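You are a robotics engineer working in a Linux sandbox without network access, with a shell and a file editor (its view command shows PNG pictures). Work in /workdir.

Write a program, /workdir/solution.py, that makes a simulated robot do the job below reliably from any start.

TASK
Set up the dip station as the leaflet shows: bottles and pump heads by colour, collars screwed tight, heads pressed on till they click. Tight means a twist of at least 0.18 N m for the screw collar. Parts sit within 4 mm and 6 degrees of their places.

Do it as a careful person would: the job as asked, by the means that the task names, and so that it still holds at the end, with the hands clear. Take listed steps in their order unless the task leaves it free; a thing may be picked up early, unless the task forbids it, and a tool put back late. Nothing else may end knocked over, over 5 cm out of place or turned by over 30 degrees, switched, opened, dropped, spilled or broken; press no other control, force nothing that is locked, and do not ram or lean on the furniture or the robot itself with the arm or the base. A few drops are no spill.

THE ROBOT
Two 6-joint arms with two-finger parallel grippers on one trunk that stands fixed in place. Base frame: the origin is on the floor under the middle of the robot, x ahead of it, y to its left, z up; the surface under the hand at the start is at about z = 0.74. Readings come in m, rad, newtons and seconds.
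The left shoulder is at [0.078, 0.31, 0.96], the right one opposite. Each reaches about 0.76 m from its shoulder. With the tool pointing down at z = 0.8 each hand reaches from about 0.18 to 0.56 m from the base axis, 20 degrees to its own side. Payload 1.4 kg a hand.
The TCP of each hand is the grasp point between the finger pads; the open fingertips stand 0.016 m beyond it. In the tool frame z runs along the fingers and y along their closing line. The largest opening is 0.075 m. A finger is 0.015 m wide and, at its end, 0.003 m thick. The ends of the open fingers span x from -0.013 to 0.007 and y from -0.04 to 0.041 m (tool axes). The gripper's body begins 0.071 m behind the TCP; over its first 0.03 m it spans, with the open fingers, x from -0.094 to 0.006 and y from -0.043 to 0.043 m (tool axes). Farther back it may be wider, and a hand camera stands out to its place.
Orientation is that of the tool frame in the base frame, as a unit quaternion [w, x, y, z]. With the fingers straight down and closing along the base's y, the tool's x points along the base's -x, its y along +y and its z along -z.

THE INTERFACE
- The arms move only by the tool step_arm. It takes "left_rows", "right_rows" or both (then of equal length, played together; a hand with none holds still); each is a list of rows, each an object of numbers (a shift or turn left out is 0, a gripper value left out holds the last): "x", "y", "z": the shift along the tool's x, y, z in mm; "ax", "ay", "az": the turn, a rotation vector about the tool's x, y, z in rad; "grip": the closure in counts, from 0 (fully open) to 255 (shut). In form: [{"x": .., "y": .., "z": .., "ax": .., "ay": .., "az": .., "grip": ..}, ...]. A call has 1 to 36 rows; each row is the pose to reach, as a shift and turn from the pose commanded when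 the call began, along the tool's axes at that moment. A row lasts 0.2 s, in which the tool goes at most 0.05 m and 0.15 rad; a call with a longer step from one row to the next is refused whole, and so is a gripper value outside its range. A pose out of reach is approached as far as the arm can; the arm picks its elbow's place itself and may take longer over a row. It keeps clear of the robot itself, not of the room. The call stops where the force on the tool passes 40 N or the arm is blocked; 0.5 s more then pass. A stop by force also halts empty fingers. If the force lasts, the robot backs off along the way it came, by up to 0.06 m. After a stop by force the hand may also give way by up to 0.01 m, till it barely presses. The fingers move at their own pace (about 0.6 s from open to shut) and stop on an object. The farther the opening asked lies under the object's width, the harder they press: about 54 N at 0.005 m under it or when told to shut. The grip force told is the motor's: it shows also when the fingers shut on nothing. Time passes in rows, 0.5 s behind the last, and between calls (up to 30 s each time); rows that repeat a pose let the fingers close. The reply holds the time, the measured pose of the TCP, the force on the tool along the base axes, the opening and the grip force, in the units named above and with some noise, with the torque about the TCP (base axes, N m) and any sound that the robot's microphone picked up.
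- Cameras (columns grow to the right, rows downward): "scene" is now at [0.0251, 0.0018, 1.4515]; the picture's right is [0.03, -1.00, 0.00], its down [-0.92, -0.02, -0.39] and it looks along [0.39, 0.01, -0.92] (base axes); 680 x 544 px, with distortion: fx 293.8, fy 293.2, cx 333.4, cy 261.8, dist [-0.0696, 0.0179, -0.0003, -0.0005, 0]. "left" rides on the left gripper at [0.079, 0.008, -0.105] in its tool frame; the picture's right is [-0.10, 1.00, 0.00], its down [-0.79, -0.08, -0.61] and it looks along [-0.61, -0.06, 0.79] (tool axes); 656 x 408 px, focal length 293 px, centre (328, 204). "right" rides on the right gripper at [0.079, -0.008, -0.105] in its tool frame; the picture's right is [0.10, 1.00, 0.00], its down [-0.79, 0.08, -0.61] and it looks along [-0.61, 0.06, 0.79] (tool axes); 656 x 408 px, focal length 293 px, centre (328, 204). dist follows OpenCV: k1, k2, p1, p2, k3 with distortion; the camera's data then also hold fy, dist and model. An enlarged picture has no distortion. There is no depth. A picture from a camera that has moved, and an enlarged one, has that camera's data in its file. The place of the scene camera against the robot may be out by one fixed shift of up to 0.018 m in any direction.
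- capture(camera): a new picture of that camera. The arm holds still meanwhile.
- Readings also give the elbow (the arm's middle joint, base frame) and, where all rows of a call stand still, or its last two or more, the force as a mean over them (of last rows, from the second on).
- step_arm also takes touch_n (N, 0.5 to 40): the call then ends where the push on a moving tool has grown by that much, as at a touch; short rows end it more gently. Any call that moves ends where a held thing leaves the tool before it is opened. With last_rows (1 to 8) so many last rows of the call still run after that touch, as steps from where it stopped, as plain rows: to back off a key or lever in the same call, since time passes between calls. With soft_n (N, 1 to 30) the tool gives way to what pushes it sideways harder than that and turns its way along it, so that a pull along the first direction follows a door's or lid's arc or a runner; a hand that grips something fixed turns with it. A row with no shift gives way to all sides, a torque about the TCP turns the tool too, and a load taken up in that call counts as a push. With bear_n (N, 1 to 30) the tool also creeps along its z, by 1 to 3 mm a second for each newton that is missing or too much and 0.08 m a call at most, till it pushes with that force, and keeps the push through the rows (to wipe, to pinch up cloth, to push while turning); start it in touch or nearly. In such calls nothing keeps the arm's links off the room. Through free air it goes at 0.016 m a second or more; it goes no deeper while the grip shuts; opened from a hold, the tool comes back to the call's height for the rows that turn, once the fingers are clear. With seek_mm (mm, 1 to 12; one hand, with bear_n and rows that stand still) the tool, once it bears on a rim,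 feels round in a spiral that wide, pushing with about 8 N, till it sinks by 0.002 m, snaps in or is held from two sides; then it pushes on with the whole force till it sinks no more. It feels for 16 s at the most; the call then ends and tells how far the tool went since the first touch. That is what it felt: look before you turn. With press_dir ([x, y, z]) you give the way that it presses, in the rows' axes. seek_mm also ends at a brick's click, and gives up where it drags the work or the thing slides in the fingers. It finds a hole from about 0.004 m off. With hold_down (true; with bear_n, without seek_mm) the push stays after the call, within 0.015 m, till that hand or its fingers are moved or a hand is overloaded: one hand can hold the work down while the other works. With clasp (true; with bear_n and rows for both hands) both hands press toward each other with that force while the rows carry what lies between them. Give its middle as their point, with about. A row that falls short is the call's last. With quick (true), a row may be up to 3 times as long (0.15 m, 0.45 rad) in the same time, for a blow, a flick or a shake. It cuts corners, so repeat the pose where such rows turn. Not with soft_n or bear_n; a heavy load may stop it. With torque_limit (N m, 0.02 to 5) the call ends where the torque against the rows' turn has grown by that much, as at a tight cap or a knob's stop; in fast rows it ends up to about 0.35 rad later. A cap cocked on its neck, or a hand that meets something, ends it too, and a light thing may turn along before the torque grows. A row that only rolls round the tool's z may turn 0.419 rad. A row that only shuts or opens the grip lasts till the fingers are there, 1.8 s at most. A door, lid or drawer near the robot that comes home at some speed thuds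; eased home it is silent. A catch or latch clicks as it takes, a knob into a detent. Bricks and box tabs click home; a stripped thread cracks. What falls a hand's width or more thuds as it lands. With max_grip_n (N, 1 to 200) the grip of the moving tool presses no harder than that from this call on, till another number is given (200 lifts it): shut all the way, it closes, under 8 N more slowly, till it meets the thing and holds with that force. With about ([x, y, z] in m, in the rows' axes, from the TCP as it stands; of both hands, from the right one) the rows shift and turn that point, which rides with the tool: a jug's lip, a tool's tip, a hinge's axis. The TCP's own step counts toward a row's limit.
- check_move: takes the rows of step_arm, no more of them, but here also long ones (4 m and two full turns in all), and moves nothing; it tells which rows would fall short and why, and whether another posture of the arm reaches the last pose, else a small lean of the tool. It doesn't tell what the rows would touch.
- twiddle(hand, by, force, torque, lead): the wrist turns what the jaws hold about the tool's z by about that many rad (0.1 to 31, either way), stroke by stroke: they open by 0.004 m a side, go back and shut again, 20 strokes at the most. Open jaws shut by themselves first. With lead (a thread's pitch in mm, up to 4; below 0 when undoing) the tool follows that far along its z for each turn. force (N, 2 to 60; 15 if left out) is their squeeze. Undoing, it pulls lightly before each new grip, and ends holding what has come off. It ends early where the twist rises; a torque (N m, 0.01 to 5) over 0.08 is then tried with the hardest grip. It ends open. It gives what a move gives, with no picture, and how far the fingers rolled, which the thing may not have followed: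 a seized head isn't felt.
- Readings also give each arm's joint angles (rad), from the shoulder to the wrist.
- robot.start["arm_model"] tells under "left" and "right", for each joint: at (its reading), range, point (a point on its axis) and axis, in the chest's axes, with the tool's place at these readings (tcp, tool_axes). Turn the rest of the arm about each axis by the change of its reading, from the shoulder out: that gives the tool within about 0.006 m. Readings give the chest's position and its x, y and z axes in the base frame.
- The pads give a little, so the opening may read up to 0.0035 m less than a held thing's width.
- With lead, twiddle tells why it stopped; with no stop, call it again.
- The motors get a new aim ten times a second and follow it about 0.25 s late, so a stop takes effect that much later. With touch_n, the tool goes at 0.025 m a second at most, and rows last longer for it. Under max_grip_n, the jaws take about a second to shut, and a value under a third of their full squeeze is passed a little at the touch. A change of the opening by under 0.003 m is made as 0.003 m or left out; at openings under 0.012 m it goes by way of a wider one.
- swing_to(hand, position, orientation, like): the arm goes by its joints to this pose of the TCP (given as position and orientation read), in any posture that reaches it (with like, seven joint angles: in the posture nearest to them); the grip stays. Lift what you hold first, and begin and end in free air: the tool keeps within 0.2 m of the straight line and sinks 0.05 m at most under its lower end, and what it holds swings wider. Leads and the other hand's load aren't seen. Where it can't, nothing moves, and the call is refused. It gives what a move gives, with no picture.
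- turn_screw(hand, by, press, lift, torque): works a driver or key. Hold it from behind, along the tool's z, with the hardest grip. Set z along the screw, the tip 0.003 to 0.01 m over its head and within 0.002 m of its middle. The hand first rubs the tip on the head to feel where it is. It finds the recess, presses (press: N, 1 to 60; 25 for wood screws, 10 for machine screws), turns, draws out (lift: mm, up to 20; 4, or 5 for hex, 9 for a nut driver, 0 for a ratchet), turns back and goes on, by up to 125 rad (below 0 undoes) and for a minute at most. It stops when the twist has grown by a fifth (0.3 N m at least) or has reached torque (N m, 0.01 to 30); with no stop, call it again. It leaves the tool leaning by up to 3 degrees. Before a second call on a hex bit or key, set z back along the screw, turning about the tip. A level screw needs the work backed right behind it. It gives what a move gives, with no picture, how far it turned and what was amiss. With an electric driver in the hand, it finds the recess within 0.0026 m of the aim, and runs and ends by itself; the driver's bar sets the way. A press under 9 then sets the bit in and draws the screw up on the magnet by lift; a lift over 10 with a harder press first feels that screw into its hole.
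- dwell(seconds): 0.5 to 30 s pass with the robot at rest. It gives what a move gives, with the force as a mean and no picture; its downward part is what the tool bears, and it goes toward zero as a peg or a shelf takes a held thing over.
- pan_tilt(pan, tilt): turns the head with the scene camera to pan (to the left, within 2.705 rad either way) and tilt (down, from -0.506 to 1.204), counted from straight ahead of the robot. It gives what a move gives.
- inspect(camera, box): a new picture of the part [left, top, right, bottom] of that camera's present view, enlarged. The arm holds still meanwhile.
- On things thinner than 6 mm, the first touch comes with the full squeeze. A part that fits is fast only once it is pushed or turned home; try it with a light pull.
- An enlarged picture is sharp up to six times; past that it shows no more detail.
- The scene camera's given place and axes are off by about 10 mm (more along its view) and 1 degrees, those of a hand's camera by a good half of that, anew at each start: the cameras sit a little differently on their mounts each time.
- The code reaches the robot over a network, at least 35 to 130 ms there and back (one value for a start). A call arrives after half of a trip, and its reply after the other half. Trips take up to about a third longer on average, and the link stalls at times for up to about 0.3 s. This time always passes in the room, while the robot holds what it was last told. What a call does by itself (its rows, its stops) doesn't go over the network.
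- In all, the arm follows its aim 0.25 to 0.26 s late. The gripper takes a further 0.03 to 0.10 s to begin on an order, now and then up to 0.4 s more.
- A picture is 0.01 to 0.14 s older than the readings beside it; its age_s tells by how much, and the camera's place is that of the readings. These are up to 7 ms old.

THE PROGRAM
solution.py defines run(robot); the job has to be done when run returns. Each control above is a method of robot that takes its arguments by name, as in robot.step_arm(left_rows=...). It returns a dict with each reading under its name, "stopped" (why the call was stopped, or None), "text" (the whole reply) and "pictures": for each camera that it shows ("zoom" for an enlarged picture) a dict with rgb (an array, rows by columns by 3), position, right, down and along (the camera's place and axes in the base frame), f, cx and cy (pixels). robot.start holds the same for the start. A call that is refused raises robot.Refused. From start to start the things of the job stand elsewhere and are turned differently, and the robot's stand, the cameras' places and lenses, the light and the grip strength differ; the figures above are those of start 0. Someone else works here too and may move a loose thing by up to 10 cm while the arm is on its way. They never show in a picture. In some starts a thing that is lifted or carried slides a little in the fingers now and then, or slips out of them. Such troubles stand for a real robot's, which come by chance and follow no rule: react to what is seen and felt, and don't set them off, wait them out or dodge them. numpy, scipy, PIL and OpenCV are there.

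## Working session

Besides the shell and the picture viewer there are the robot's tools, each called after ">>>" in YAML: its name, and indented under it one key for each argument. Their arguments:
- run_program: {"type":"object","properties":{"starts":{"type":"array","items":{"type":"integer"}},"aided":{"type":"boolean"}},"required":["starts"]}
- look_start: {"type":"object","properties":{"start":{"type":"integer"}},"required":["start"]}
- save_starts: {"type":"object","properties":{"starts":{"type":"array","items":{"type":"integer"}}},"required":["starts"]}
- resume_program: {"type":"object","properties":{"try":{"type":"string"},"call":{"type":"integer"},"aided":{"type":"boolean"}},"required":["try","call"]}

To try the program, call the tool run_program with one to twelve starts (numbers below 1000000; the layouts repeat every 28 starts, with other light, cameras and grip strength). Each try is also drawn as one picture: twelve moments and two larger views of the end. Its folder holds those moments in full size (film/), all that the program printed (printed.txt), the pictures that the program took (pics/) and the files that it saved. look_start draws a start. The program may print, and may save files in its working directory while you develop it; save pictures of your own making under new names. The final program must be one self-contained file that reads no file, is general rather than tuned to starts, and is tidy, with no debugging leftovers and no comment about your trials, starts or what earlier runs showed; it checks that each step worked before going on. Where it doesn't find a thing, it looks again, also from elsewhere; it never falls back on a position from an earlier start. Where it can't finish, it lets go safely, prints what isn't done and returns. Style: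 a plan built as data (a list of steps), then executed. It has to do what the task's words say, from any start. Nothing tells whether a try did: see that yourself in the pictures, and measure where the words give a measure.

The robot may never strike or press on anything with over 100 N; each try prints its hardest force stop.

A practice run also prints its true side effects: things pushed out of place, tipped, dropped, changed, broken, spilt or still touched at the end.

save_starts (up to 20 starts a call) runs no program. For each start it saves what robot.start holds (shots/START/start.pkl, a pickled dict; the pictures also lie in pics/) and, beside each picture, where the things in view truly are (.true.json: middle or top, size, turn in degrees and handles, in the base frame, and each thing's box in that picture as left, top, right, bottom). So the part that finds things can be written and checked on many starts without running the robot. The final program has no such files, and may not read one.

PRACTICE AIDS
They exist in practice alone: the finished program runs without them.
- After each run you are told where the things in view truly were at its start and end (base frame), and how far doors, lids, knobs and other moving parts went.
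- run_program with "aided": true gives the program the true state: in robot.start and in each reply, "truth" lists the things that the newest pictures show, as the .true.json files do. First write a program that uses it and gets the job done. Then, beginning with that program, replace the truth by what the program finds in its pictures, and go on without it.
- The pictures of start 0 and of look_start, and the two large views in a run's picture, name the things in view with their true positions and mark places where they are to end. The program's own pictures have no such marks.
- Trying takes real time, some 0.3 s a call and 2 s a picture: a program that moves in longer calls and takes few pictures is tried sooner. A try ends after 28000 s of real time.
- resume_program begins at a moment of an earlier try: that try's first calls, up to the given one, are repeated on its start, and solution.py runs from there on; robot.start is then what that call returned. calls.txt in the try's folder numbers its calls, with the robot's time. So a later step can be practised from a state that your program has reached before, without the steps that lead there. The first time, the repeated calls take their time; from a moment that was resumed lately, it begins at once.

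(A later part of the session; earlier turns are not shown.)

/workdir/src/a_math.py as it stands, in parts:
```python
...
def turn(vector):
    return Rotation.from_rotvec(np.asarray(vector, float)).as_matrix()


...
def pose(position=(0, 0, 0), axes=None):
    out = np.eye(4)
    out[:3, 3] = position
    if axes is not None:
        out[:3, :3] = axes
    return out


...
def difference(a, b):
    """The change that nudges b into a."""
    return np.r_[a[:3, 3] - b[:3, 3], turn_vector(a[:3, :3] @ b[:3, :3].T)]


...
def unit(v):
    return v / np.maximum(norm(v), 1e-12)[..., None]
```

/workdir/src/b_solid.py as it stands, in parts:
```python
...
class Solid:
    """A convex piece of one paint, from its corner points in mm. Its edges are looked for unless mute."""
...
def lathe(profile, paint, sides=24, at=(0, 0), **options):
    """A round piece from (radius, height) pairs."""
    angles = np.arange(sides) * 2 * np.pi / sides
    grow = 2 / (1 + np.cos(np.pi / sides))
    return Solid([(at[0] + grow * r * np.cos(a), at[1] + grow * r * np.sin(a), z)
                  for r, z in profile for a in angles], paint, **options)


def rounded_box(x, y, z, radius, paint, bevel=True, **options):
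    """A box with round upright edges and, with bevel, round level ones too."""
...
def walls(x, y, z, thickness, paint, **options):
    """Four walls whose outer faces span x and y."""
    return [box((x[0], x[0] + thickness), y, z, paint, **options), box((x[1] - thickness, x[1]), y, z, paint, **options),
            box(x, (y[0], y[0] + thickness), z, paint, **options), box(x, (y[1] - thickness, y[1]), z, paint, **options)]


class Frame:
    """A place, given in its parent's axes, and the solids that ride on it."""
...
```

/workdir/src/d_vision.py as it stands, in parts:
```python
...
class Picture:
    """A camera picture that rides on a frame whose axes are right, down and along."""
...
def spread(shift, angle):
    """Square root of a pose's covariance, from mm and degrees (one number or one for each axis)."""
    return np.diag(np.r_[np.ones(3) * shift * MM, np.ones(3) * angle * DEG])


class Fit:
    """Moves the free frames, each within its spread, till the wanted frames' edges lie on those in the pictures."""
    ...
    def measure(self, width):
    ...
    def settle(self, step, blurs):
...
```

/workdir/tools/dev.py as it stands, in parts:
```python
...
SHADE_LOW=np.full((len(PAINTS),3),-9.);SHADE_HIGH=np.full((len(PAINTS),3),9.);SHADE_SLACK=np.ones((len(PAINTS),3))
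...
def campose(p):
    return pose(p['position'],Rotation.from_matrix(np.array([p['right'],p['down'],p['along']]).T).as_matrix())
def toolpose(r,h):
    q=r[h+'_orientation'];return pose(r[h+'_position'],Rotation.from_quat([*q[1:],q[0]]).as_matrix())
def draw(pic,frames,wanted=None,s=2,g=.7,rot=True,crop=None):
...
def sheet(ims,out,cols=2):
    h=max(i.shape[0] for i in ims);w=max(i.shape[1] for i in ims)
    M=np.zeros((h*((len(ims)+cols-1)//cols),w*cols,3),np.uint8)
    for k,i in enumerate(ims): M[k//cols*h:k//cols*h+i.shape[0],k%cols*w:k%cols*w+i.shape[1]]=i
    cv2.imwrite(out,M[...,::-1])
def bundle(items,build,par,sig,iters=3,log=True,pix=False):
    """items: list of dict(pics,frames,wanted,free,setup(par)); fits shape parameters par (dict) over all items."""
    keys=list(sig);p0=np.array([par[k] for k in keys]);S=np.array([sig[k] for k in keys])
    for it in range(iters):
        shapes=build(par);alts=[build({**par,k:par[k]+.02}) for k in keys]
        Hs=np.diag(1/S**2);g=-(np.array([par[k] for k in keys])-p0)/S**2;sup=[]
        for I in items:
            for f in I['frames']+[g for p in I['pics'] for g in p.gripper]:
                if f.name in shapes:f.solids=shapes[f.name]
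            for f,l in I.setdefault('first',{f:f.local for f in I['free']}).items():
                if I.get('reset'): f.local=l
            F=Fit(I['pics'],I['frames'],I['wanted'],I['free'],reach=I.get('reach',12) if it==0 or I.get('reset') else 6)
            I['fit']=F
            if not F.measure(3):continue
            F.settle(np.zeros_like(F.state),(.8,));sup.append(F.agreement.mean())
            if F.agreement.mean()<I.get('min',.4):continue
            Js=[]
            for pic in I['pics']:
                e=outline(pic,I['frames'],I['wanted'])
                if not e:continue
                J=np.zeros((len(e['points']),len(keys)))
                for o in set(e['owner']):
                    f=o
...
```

View /workdir/view/a.png

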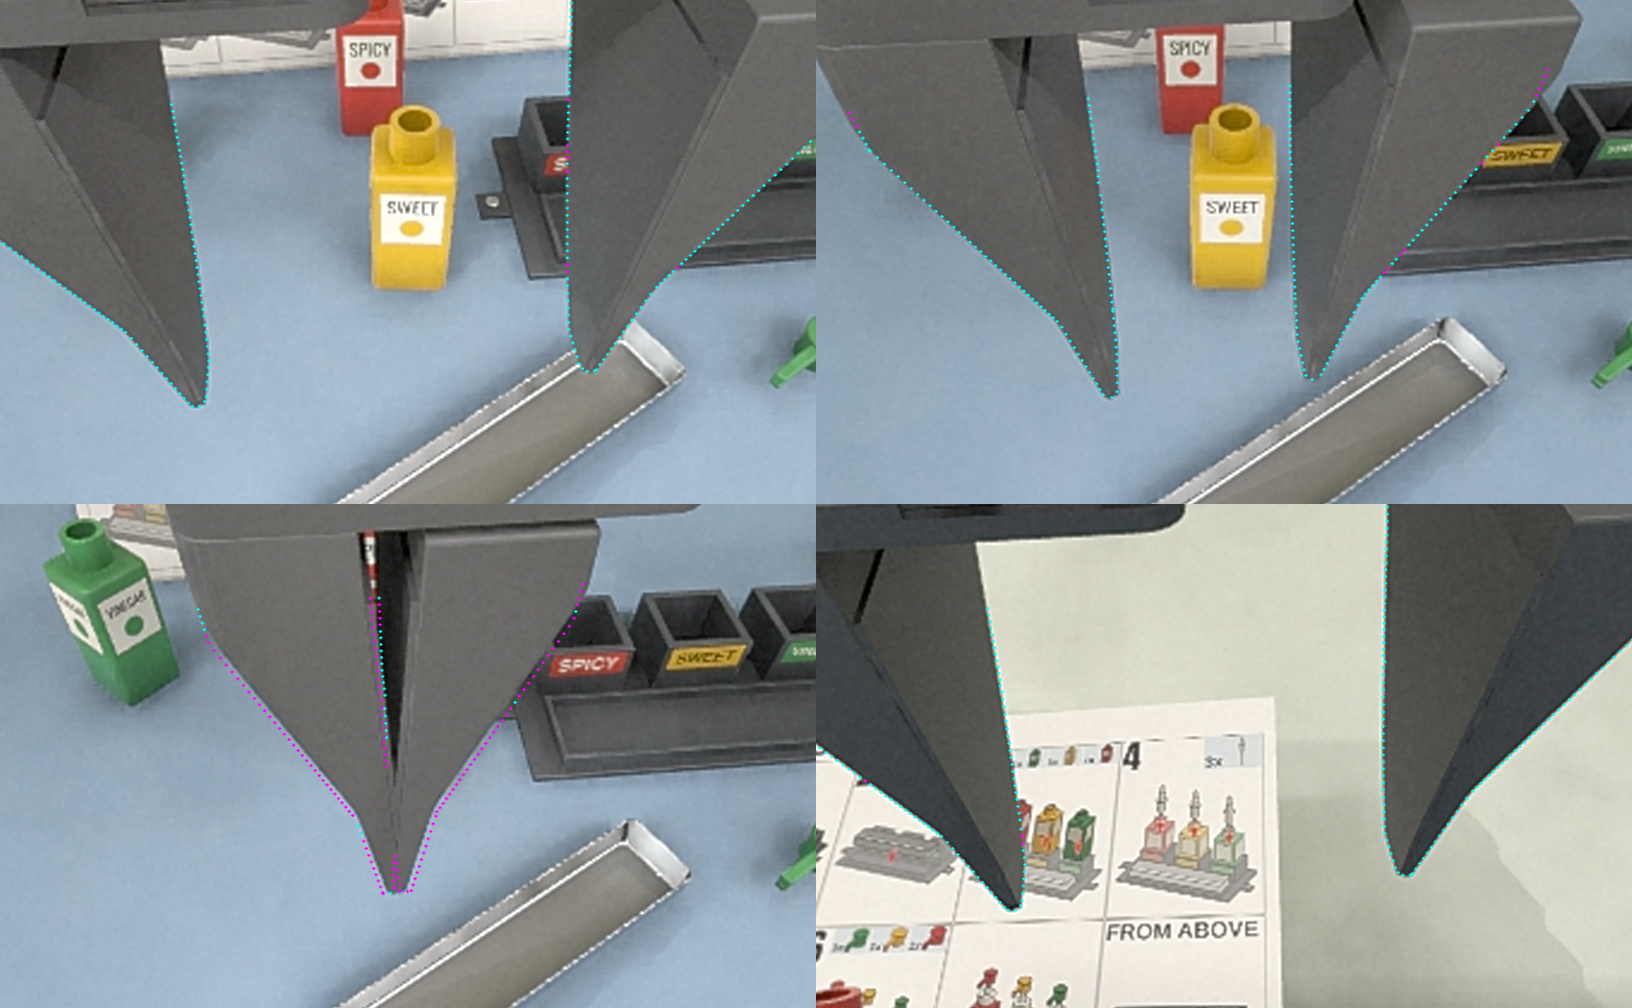

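```bash
cd /workdir; cat > tools/shapes.py <<'E'
exec(open('/workdir/tools/dev.py').read())
FP={'xf':6.5,'zt':16,'xt': -5.9, 'st': 2.22, 'zk': -12.7, 'sk': 6.35, 'xp': -11.9, 'zp': 9.8, 'z2': -51.2, 's2': 22.25, 'xb': -65.6, 'sb': 1.8, 'xft': 5.9, 's3': 22.4, 's0': 0.55, 'zc': 14.0}
def finger_(p,sg,bar):
    m=lambda P:[(x,sg*(s+p['s0']),z) for x,s,z in P]
    xk=p['xp']+(p['xb']-p['xp'])*(p['zk']-p['zp'])/(-60-p['zp']);x2=p['xp']+(p['xb']-p['xp'])*(p['z2']-p['zp'])/(-60-p['zp'])
    tip=Solid(m([(p['xft'],0,p['zc']),(p['xft'],p['st'],p['zc']),(p['xt'],0,p['zt']),(p['xt'],p['st']-1,p['zt']),(3,0,p['zt']),(3,p['st']-1,p['zt']),(p['xp'],0,p['zp']),(p['xp'],2,p['zp']),(p['xf'],0,p['zk']),(p['xf'],p['sk'],p['zk']),(xk,0,p['zk']),(xk,4,p['zk'])]),'finger')
    mid=Solid(m([(p['xf'],0,p['zk']),(p['xf'],p['sk'],p['zk']),(xk,0,p['zk']),(xk,4,p['zk']),(p['xf'],3,p['z2']),(p['xf'],p['s2'],p['z2']),(x2,p['sb'],p['z2']),(x2,12,p['z2']),(p['xf'],3,-60),(p['xf'],p['s3'],-60),(p['xb'],p['sb'],-60),(p['xb'],14,-60)]),'finger')
    base=[box((-70,7.5),(-36*sg if bar else 0,24*sg),(-76 if bar else -63,-58),'finger',mute=True)]
    return [tip,mid]+base
FS={'left':(finger_(FP,1,1),finger_(FP,-1,0)),'right':(finger_(FP,1,0),finger_(FP,-1,1))}
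BODY=[box((-94,2),(-43,43),(-101,-70),'finger',mute=True)]
def nominal(h):
    sg=1 if h=='left' else -1
    al=unit(np.array([-.609,-.06*sg,.791]));ri=unit(np.array([-.098*sg,.995,0]))
    return pose([.0792,.0076*sg,-.1051],Rotation.from_matrix(np.array([ri,np.cross(al,ri),al]).T).as_matrix())
def handpic(p,h,tp,o,mount):
    tool=Frame('tool',BODY,tp);cam=Frame('cam',local=mount,parent=tool)
    return Picture(p,cam,[tool,Frame('f',FS[h][0],pose([0,o/2,0]),tool),Frame('f',FS[h][1],pose([0,-o/2,0]),tool)])
def mount_of(obs,h):
    pics=[handpic(p,h,np.eye(4),o,nominal(h)) for p,o in obs]
    for p in pics[1:]:p.frame=pics[0].frame
    F=Fit(pics,[],[g for p in pics for g in p.gripper[1:]],{pics[0].frame:spread(7,.45)},reach=44)
    return pics[0].frame.local
def setshade(n,lo,hi,sl=(.06,.06,.2)):
    f=PAINTS.index(n);SHADE_LOW[f]=lo;SHADE_HIGH[f]=hi;SHADE_SLACK[f]=sl
setshade('finger',[-.08,-.08,2.5],[.08,.12,4.5]);setshade('black',[-.1,-.08,2.3],[.08,.15,4.6])
setshade('table',[-.45,.08,3.8],[-.12,.35,5.3]);setshade('red',[.6,-.3,3],[2,.3,4.8],(.2,.2,.2));setshade('yellow',[.1,-2.8,3],[.5,-.8,5],(.1,.3,.2))
setshade('green',[-1.4,-1,3],[-.35,-.15,4.8],(.15,.1,.2));setshade('white',[-.05,-.12,4.4],[.08,.08,5.6]);setshade('wood',[.15,-.75,3.6],[.45,-.25,5.1],(.08,.1,.2))
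PAR=dict(px0=-98,px1=42,py=136,pz=6,po=30.5,pw=5,ph=51,pp=85,rx0=-91.5,rx1=-32.5,ry=116,rw=4,rh=16,lw=25,lz0=30,lz1=47,ux0=-38,ux1=-18,uy=156,uz=6,
 kx=35,ky=98,kz=6,kw=17,ko=98,ki=88,kt=118,kb=108,
 bh=104,br=4,nr=14,nh=122,ni=9.5,blw=19,bl0=48,bl1=92,
 ts=4.5,tb=7,tz=134,fr=13,f0=108,f1=110,lr=7.5,l0=84,c0=74,tr=2.6,tt=152,
 cr=18,ch=18,ci=7.3,
 hr=13,hc=15,h0=20,hh=24,sl=48,sw=3.5,s0=14,s1=21,nl=41,nz=10,
 ax=110,ay=25,az=24,ar=5,aw=1.)
if os.path.exists('/workdir/tools/par.json'):PAR.update(json.load(open('/workdir/tools/par.json')))
def build(p):
    g=type('P',(),p);S={}
    st=[box((g.px0,g.px1),(-g.py,g.py),(0,g.pz),'black'),box((g.ux0,g.ux1),(-g.uy,g.uy),(0,g.uz-.01),'black')]+walls((g.rx0,g.rx1),(-g.ry,g.ry),(g.pz,g.rh),g.rw,'black')
    for y,c in((g.pp,'red'),(0,'yellow'),(-g.pp,'green')):
        st+=walls((-g.po,g.po),(y-g.po,y+g.po),(g.pz,g.ph),g.pw,'black')+[box((-g.po-.2,-g.po+1),(y-g.lw,y+g.lw),(g.lz0,g.lz1),c)]
    S['station']=st
    S['rack']=[box((-g.kx,g.kx),(-g.ky,g.ky),(0,g.kz),'wood'),box((-g.kw,g.kw),(-g.ko,g.ko),(g.kb,g.kt),'wood')]+[box((-g.kw,g.kw),(s*g.ki,s*g.ko),(g.kz,g.kt),'wood') for s in(-1,1)]
    for c in('red','yellow','green'):
        S[c+' dip bottle']=[rounded_box((-24,24),(-24,24),(0,g.bh),g.br,c),lathe([(g.nr,g.bh),(g.nr,g.nh)],c),lathe([(g.ni,g.nh-1),(g.ni,g.nh+.05)],c if 0 else 'hole'),
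          box((-24.2,24.2),(-g.blw,g.blw),(g.bl0,g.bl1),'white'),box((-g.blw,g.blw),(-24.2,24.2),(g.bl0,g.bl1),'white')]
        S[c+' pump head']=[lathe([(g.hr,0),(g.hr,g.h0)],c),lathe([(g.hc-.7,g.h0),(g.hc,g.h0+.7),(g.hc,g.hh-.8),(g.hc-.8,g.hh)],c),box((-g.sl,0),(-g.sw,g.sw),(g.s0,g.s1),c),box((-g.sl,-g.nl),(-g.sw,g.sw),(g.nz,g.s0),c)]
    S['pump']=[lathe([(g.tr,0),(g.tr,g.c0)],'white',12),lathe([(g.tr,g.c0),(g.lr,g.l0),(g.lr,g.f0)],'white'),lathe([(g.fr,g.f0),(g.fr,g.f1)],'white'),lathe([(g.tb,g.f1),(g.tb,g.tz-.8),(g.tb-.8,g.tz)],'white'),lathe([(g.ts,g.tz),(g.ts,g.tt-1),(g.ts-1,g.tt)],'white')]
    S['screw collar']=[lathe([(g.cr,0),(g.cr,g.ch)],'white'),lathe([(g.ci,g.ch-1),(g.ci,g.ch+.05)],'hole')]
    S['drip pan']=[rounded_box((-g.ay,g.ay),(-g.ax,g.ax),(0,g.az),g.ar,'steel',bevel=False)]
    return S
def world(start,S):
    t=json.load(open(f'/workdir/shots/{start}/pics/000_scene.true.json'))['things']
    F=[Frame('table',[box((150,900),(-620,620),(700,740),'table',mute=True)]),Frame('station',S['station'],pose([.603,0,.74])),Frame('rack',S['rack'],pose([.628,-.3,.74]))]
    for x in t:
        p=np.array([*x['centre'][:2],x['foot_top_z'][0]]);R=turn(UP*(x['yaw']+90)*DEG)
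        if 'head' in x['name']:p=p+R@[.0165,0,0]
        F.append(Frame(x['name'],S[x['name']],pose(p,R)))
    return F
E
cat > /tmp/st.py <<'E'
exec(open('/workdir/tools/shapes.py').read())
S=build(PAR);W=world(0,S)
L=pickle.load(open('runs/004_start0/log.pkl','rb'))['log']
M={h:mount_of([(L[i]['pic'],L[i]['read'][h][h+'_opening']) for i in ids],h) for h,ids in(('right',(0,2,18)),('left',(46,48,64)))}
ims=[]
for i in(10,21,33,56,67,82):
    e=L[i];h=e['hand'];tp=toolpose(e['read'][h],h);pic=handpic(e['pic'],h,tp,.075,M[h]);t=time.time()
    F=Fit([pic],W,W,{pic.gripper[0]:spread(6,3)},reach=50)
    print(i,difference(pic.gripper[0].local,tp)/np.r_[[MM]*3,[DEG]*3],F.agreement.mean(),time.time()-t)
    ims.append(draw(pic,W,s=1.25))
sheet(ims,'view/a.png')
E
time python3 /tmp/st.py
```

```text
10 [  1.88 -14.87  -8.59  -4.06   3.62   1.65] 0.5106172839506172 0.4151160717010498
21 [ -8.77  -7.41 -10.2   -3.72   2.58   0.49] 0.5159076731129133 0.3253974914550781
33 [ -4.17  -3.67 -15.92  -0.45   3.6    1.54] 0.4857142857142857 0.2842836380004883
56 [-0.7   1.69 -3.78  0.4   0.56 -0.01] 0.5970782280867106 0.4622023105621338
67 [-8.12 -3.63 -3.66  0.8  -0.15  0.11] 0.6014598540145986 0.26728177070617676
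82 [-2.69  1.83  0.03 -0.77  1.07 -1.1 ] 0.6664383561643835 0.26242494583129883
real	0m3.427s
user	0m5.276s
sys	0m0.365s
```

View /workdir/view/a.png

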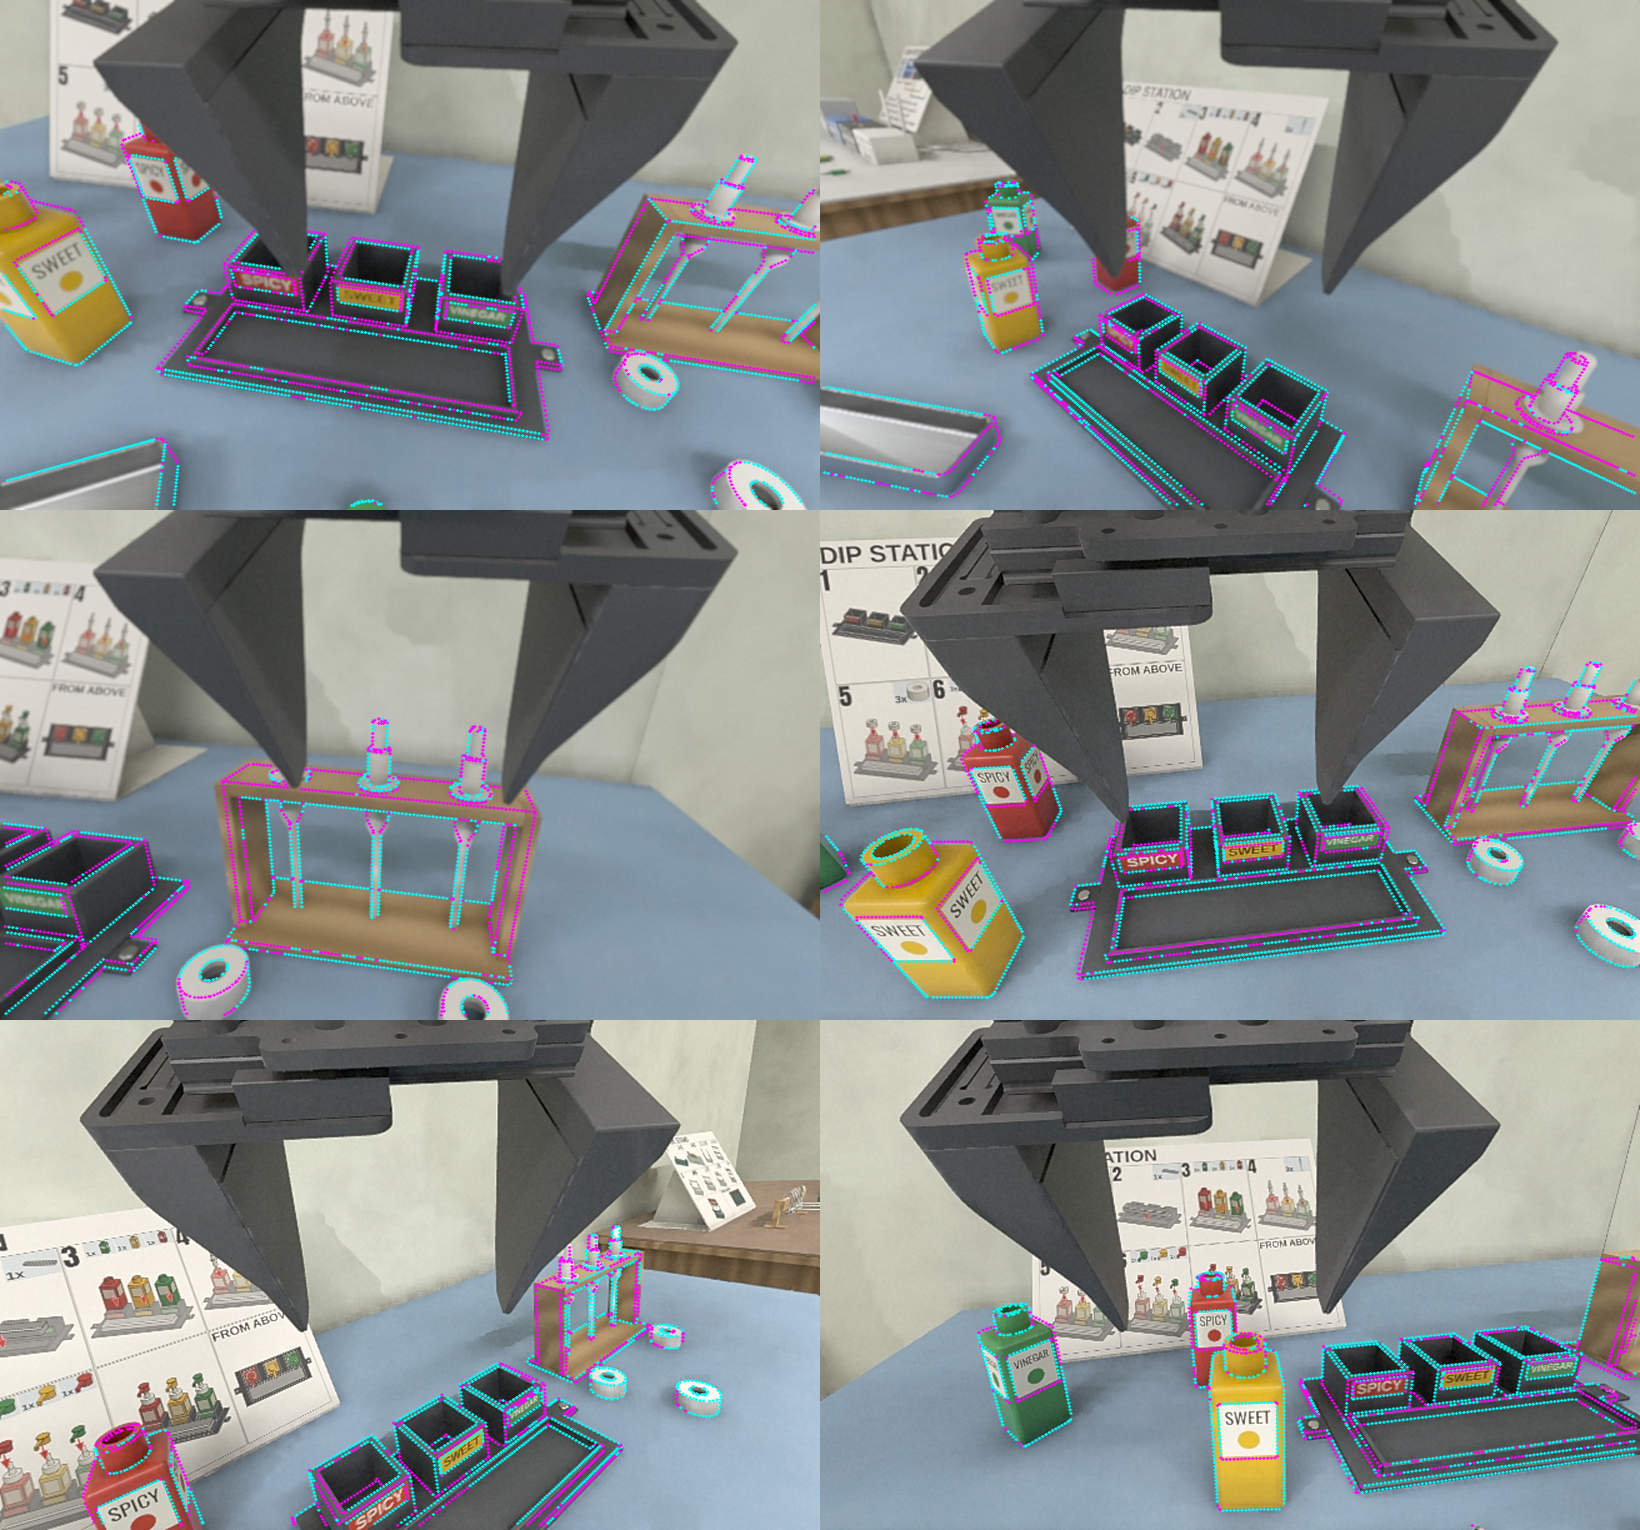

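```bash
cd /workdir; python3 - <<'E'
s=open('tools/dev.py').read()
s=s.replace("def bundle(items,build,par,sig,iters=3,log=True,pix=False):","def bundle(items,build,par,sig,iters=3,log=True,blurs=None):")
s=s.replace("""if not F.measure(3):continue
            F.settle(np.zeros_like(F.state),(.8,))""","""bl=(blurs[it] if blurs else .8)*I.get('k',1)
            if not F.measure(int(3*bl+1)):continue
            F.settle(np.zeros_like(F.state),(bl,))""")
open('tools/dev.py','w').write(s)
s=open('tools/shapes.py').read()
s=s.replace("PAR=dict(","PAR=dict(sx=0.,sy=0.,kxx=0.,")
s=s.replace("    S['station']=st\n","""    inv=lambda L,d:[Solid(s.points/MM+d,PAINTS[s.paint]) for s in L]
    S['station']=inv(st,[g.sx,g.sy,0])
""")
open('tools/shapes.py','w').write(s)
E
cat > /tmp/st2.py <<'E'
exec(open('/workdir/tools/shapes.py').read())
S=build(PAR);items=[]
for s in(0,8):
    W=world(s,S)
    L=pickle.load(open(f'runs/004_start{s}/log.pkl','rb'))['log']
    M={h:mount_of([(L[i]['pic'],L[i]['read'][h][h+'_opening']) for i in ids],h) for h,ids in(('right',(0,2,18)),('left',(46,48,64)))}
    ids=list(range(7,45,2 if s else 4))+list(range(53,87,2))
    if s==0:
        Z=pickle.load(open(f'runs/005_start0/log.pkl','rb'))['log'];L=L+Z;ids+=[87+i for i in(0,1,2,3,4,5,6,7,8,9,12,13,14,16)]
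    for i in ids:
        e=L[i];h=e['hand'];tp=toolpose(e['read'][h],h);pic=handpic(e['pic'],h,tp,.075,M[h])
        F=Fit([pic],W,W,{pic.gripper[0]:spread(6,3)},reach=50)
        I=dict(pics=[pic],frames=W,wanted=W,free={pic.gripper[0]:spread(6,3)},reach=6,id=(s,i),min=.2)
        if 'zoom' in e:
            I['pics'].append(Picture(e['zoom'],pic.frame,pic.gripper));I['k']=1.5
        if F.agreement.mean()>.35:items.append(I)
        else:print('bad',s,i)
sig={k:3. for k in PAR if k not in('ax','ay','aw','kxx','nh','tt','ch','hh')}
bundle(items,build,PAR,sig,8,blurs=[2.5,2.5,2,1.6,1.2,1,.8,.8])
json.dump(PAR,open('tools/par.json','w'))
D={I['id']:I for I in items}
sheet([draw(D[k]['pics'][-1],D[k]['frames'],s=1.25) for k in[(0,57),(8,33),(0,88),(0,89),(0,91),(0,95),(0,99),(0,101)] if k in D],'view/a.png')
E
time python3 /tmp/st2.py | cut -c1-1100 | sed -n '/bad/p;/^[057] /p'
```

```text
bad 0 11
0 support 0.582 0.3 {'sx': 2.77, 'sy': 0.28, 'px0': -100.8, 'px1': 39.06, 'py': 135.04, 'pz': 4.74, 'po': 30.09, 'pw': 4.67, 'ph': 48.49, 'pp': 84.88, 'rx0': -93.35, 'rx1': -35.61, 'ry': 114.94, 'rw': 2.53, 'rh': 14.32, 'lw': 26.34, 'lz0': 27.23, 'lz1': 45.55, 'ux0': -42.04, 'ux1': -21.85, 'uy': 156.46, 'uz': 4.92, 'kx': 34.35, 'ky': 99.44, 'kz': 5.1, 'kw': 19.75, 'ko': 99.46, 'ki': 89.37, 'kt': 119.13, 'kb': 110.29, 'bh': 102.34, 'br': 5.38, 'nr': 13.43, 'ni': 9.34, 'blw': 18.29, 'bl0': 49.76, 'bl1': 90.39, 'ts': 4.07, 'tb': 6.65, 'tz': 133.22, 'fr': 12.81, 'f0': 109.81, 'f1': 111.12, 'lr': 7.68, 'l0': 82.16, 'c0': 70.06, 'tr': 2.76, 'cr': 18.7, 'ci': 7.38, 'hr': 12.81, 'hc': 14.92, 'h0': 20.57, 'sl': 47.8, 'sw': 3.45, 's0': 15.08, 's1': 20.72, 'nl': 41.27, 'nz': 10.22, 'az': 23.78, 'ar': 6.18}
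5 support 0.823 0.71 {'sx': 4.86, 'sy': 0.1, 'px0': -104.35, 'px1': 36.18, 'py': 134.74, 'pz': 4.19, 'po': 30.47, 'pw': 5.94, 'ph': 45.2, 'pp': 85.0, 'rx0': -96.29, 'rx1': -39.97, 'ry': 113.66, 'rw': 0.88, 'rh': 12.56, 'lw': 26.26, 'lz0': 25.33, 'lz1': 43.52, 'ux0': -46.85, 'ux1': -22.22, 'uy': 157.13, 'uz': 2.25, 'kx': 35.0, 'ky': 100.02, 'kz': 3.89, 'kw': 21.63, 'ko': 99.78, 'ki': 90.27, 'kt': 119.35, 'kb': 111.69, 'bh': 101.7, 'br': 5.24, 'nr': 13.36, 'ni': 9.25, 'blw': 18.18, 'bl0': 49.37, 'bl1': 89.95, 'ts': 4.39, 'tb': 6.82, 'tz': 132.02, 'fr': 13.0, 'f0': 110.73, 'f1': 111.63, 'lr': 7.84, 'l0': 79.39, 'c0': 69.21, 'tr': 2.94, 'cr': 18.92, 'ci': 7.48, 'hr': 12.8, 'hc': 14.97, 'h0': 20.72, 'sl': 47.81, 'sw': 3.64, 's0': 15.16, 's1': 20.32, 'nl': 41.29, 'nz': 10.28, 'az': 23.1, 'ar': 6.19}
7 support 0.832 0.74 {'sx': 4.97, 'sy': 0.08, 'px0': -104.59, 'px1': 35.96, 'py': 134.66, 'pz': 4.3, 'po': 30.49, 'pw': 6.04, 'ph': 45.04, 'pp': 85.0, 'rx0': -96.56, 'rx1': -41.18, 'ry': 113.35, 'rw': 0.15, 'rh': 12.44, 'lw': 26.2, 'lz0': 25.19, 'lz1': 43.36, 'ux0': -47.08, 'ux1': -22.38, 'uy': 157.16, 'uz': 2.34, 'kx': 35.04, 'ky': 100.0, 'kz': 3.86, 'kw': 21.64, 'ko': 99.77, 'ki': 90.26, 'kt': 119.35, 'kb': 111.7, 'bh': 101.71, 'br': 5.2, 'nr': 13.39, 'ni': 9.24, 'blw': 18.18, 'bl0': 49.36, 'bl1': 89.94, 'ts': 4.43, 'tb': 6.87, 'tz': 131.89, 'fr': 12.99, 'f0': 111.29, 'f1': 111.67, 'lr': 7.86, 'l0': 79.45, 'c0': 69.22, 'tr': 2.96, 'cr': 18.92, 'ci': 7.48, 'hr': 12.79, 'hc': 14.98, 'h0': 20.66, 'sl': 47.83, 'sw': 3.76, 's0': 15.27, 's1': 20.24, 'nl': 41.29, 'nz': 10.26, 'az': 22.9, 'ar': 6.14}
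real	3m24.649s
user	5m21.947s
sys	0m6.007s
```

View /workdir/view/a.png

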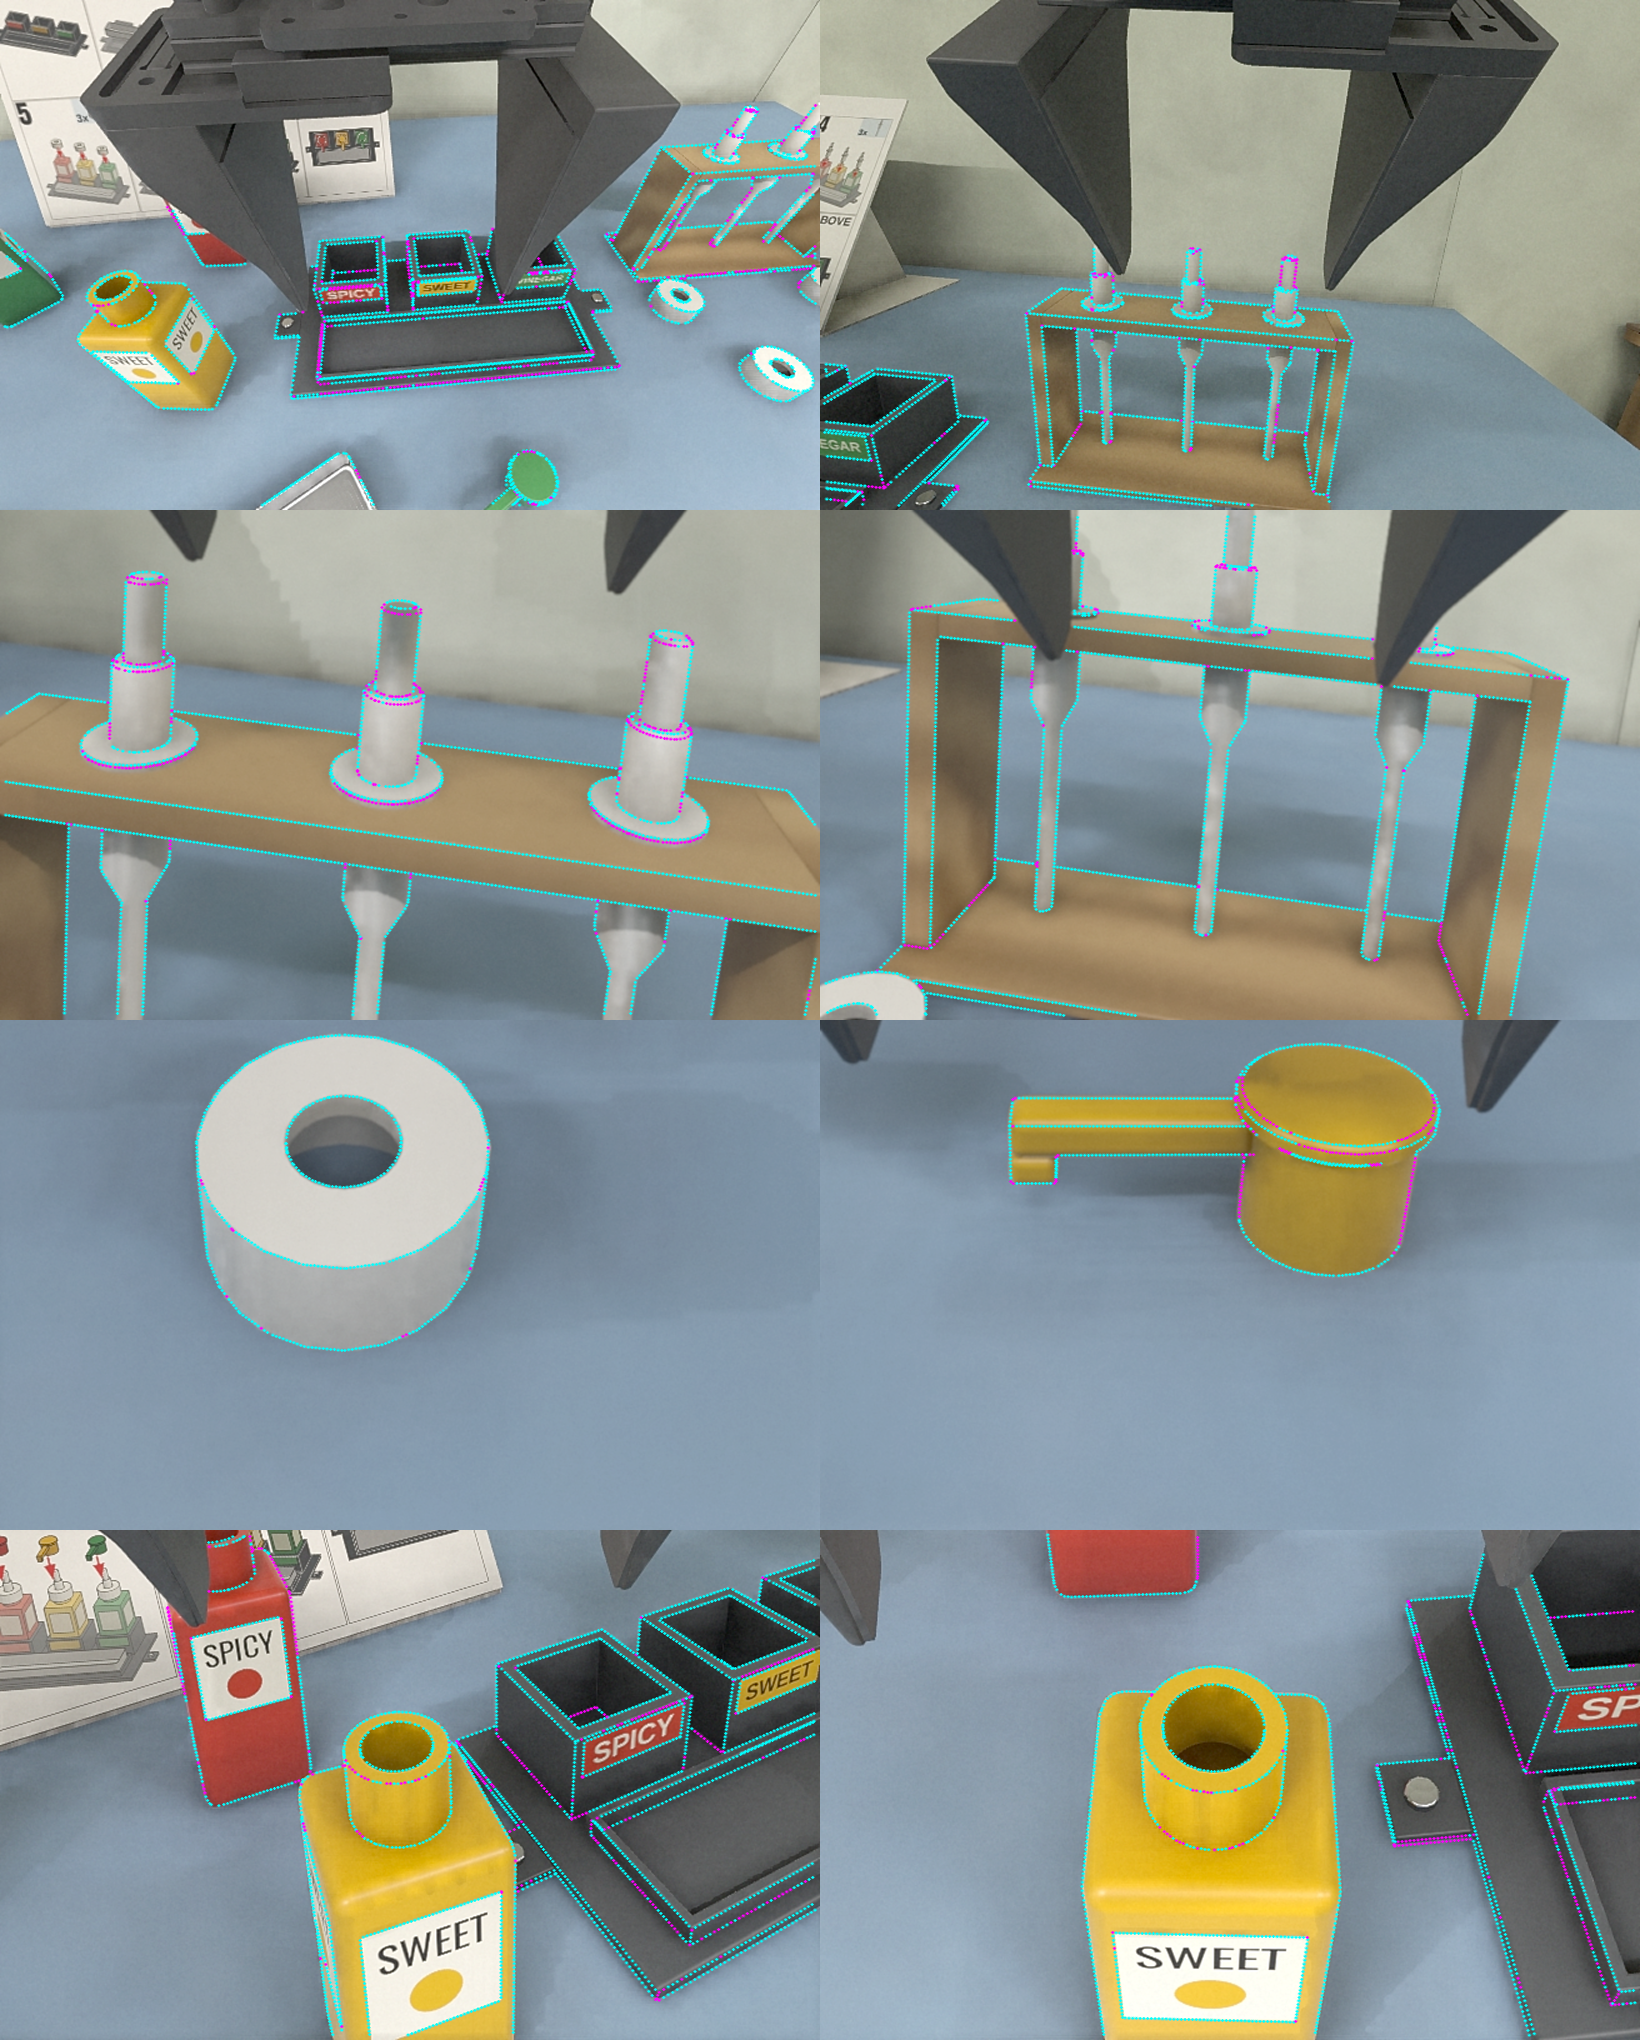

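```bash
cd /workdir; cat > /tmp/st3.py <<'E'
exec(open('/workdir/tools/shapes.py').read())
from PIL import Image
PAR.update(rw=4,rx0=-97.5,rx1=-38.5,ry=114.5,rh=13,pz=5,uz=4,f0=110,f1=112)
S=build(PAR);items=[];W=world(0,S)
L=pickle.load(open(f'runs/004_start0/log.pkl','rb'))['log']
M={h:mount_of([(L[i]['pic'],L[i]['read'][h][h+'_opening']) for i in ids],h) for h,ids in(('left',(46,48,64)),)}
Z=pickle.load(open(f'runs/005_start0/log.pkl','rb'))['log']
for i in(12,13,14):
    e=Z[i];h=e['hand'];tp=toolpose(e['read'][h],h);pic=handpic(e['pic'],h,tp,.075,M[h])
    F=Fit([pic],W,W,{pic.gripper[0]:spread(6,3)},reach=50)
    items.append(dict(pics=[Picture(e['zoom'],pic.frame,pic.gripper)],frames=W,wanted=W,free={pic.gripper[0]:spread(1,.3)},reach=6,min=.2))
for j in('006','007'):
    c=json.load(open(f'runs/001_start0/pics/{j}_zoom.json'));c['rgb']=np.array(Image.open(f'runs/001_start0/pics/{j}_zoom.png').convert('RGB'))
    cam=Frame('cam',local=campose(c));pic=Picture(c,cam)
    F=Fit([pic],W,W,{cam:spread(10,1)},reach=50);print(F.agreement.mean())
    items.append(dict(pics=[pic],frames=W,wanted=W,free={cam:spread(3,.3)},reach=6,min=.2))
sig={k:1. for k in 'rw rx0 rx1 ry rh pz uz px0 px1 py ux0 ux1 uy po pw ph lw lz0 lz1'.split()}
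bundle(items,build,PAR,sig,5,blurs=[1.5,1.2,1,.8,.8])
sheet([draw(items[k]['pics'][-1],items[k]['frames'],s=2,rot=r,crop=c,g=.5) for k,r,c in((0,1,(300,50,656,408)),(3,0,(330,130,680,440)))],'view/a.png')
E
time python3 /tmp/st3.py
```

```text
0.8381082310140974
0.8864426419466975
0 support 0.862 0.84 {'rw': 3.6, 'rx0': -97.27, 'rx1': -38.7, 'ry': 114.43, 'rh': 13.79, 'pz': 4.88, 'uz': 3.39, 'px0': -104.24, 'px1': 35.38, 'py': 134.65, 'ux0': -46.66, 'ux1': -22.83, 'uy': 156.9, 'po': 30.47, 'pw': 5.9, 'ph': 45.14, 'lw': 26.09, 'lz0': 25.18, 'lz1': 43.55}
1 support 0.882 0.85 {'rw': 3.7, 'rx0': -97.19, 'rx1': -38.49, 'ry': 114.47, 'rh': 13.87, 'pz': 4.77, 'uz': 3.19, 'px0': -104.23, 'px1': 35.44, 'py': 134.63, 'ux0': -46.65, 'ux1': -23.05, 'uy': 156.84, 'po': 30.49, 'pw': 5.92, 'ph': 45.08, 'lw': 26.1, 'lz0': 25.21, 'lz1': 43.52}
2 support 0.883 0.85 {'rw': 3.74, 'rx0': -97.08, 'rx1': -38.29, 'ry': 114.41, 'rh': 13.68, 'pz': 4.65, 'uz': 3.1, 'px0': -104.27, 'px1': 35.53, 'py': 134.61, 'ux0': -46.68, 'ux1': -23.01, 'uy': 156.81, 'po': 30.49, 'pw': 5.93, 'ph': 45.02, 'lw': 26.1, 'lz0': 25.2, 'lz1': 43.47}
3 support 0.883 0.85 {'rw': 3.78, 'rx0': -96.97, 'rx1': -38.07, 'ry': 114.29, 'rh': 13.45, 'pz': 4.59, 'uz': 3.02, 'px0': -104.3, 'px1': 35.61, 'py': 134.58, 'ux0': -46.69, 'ux1': -22.93, 'uy': 156.77, 'po': 30.48, 'pw': 5.92, 'ph': 45.04, 'lw': 26.11, 'lz0': 25.19, 'lz1': 43.42}
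4 support 0.882 0.84 {'rw': 3.78, 'rx0': -96.89, 'rx1': -37.95, 'ry': 114.22, 'rh': 13.33, 'pz': 4.57, 'uz': 2.99, 'px0': -104.3, 'px1': 35.66, 'py': 134.56, 'ux0': -46.67, 'ux1': -22.88, 'uy': 156.75, 'po': 30.46, 'pw': 5.92, 'ph': 45.07, 'lw': 26.1, 'lz0': 25.19, 'lz1': 43.41}
real	0m11.108s
user	0m16.589s
sys	0m0.441s
```

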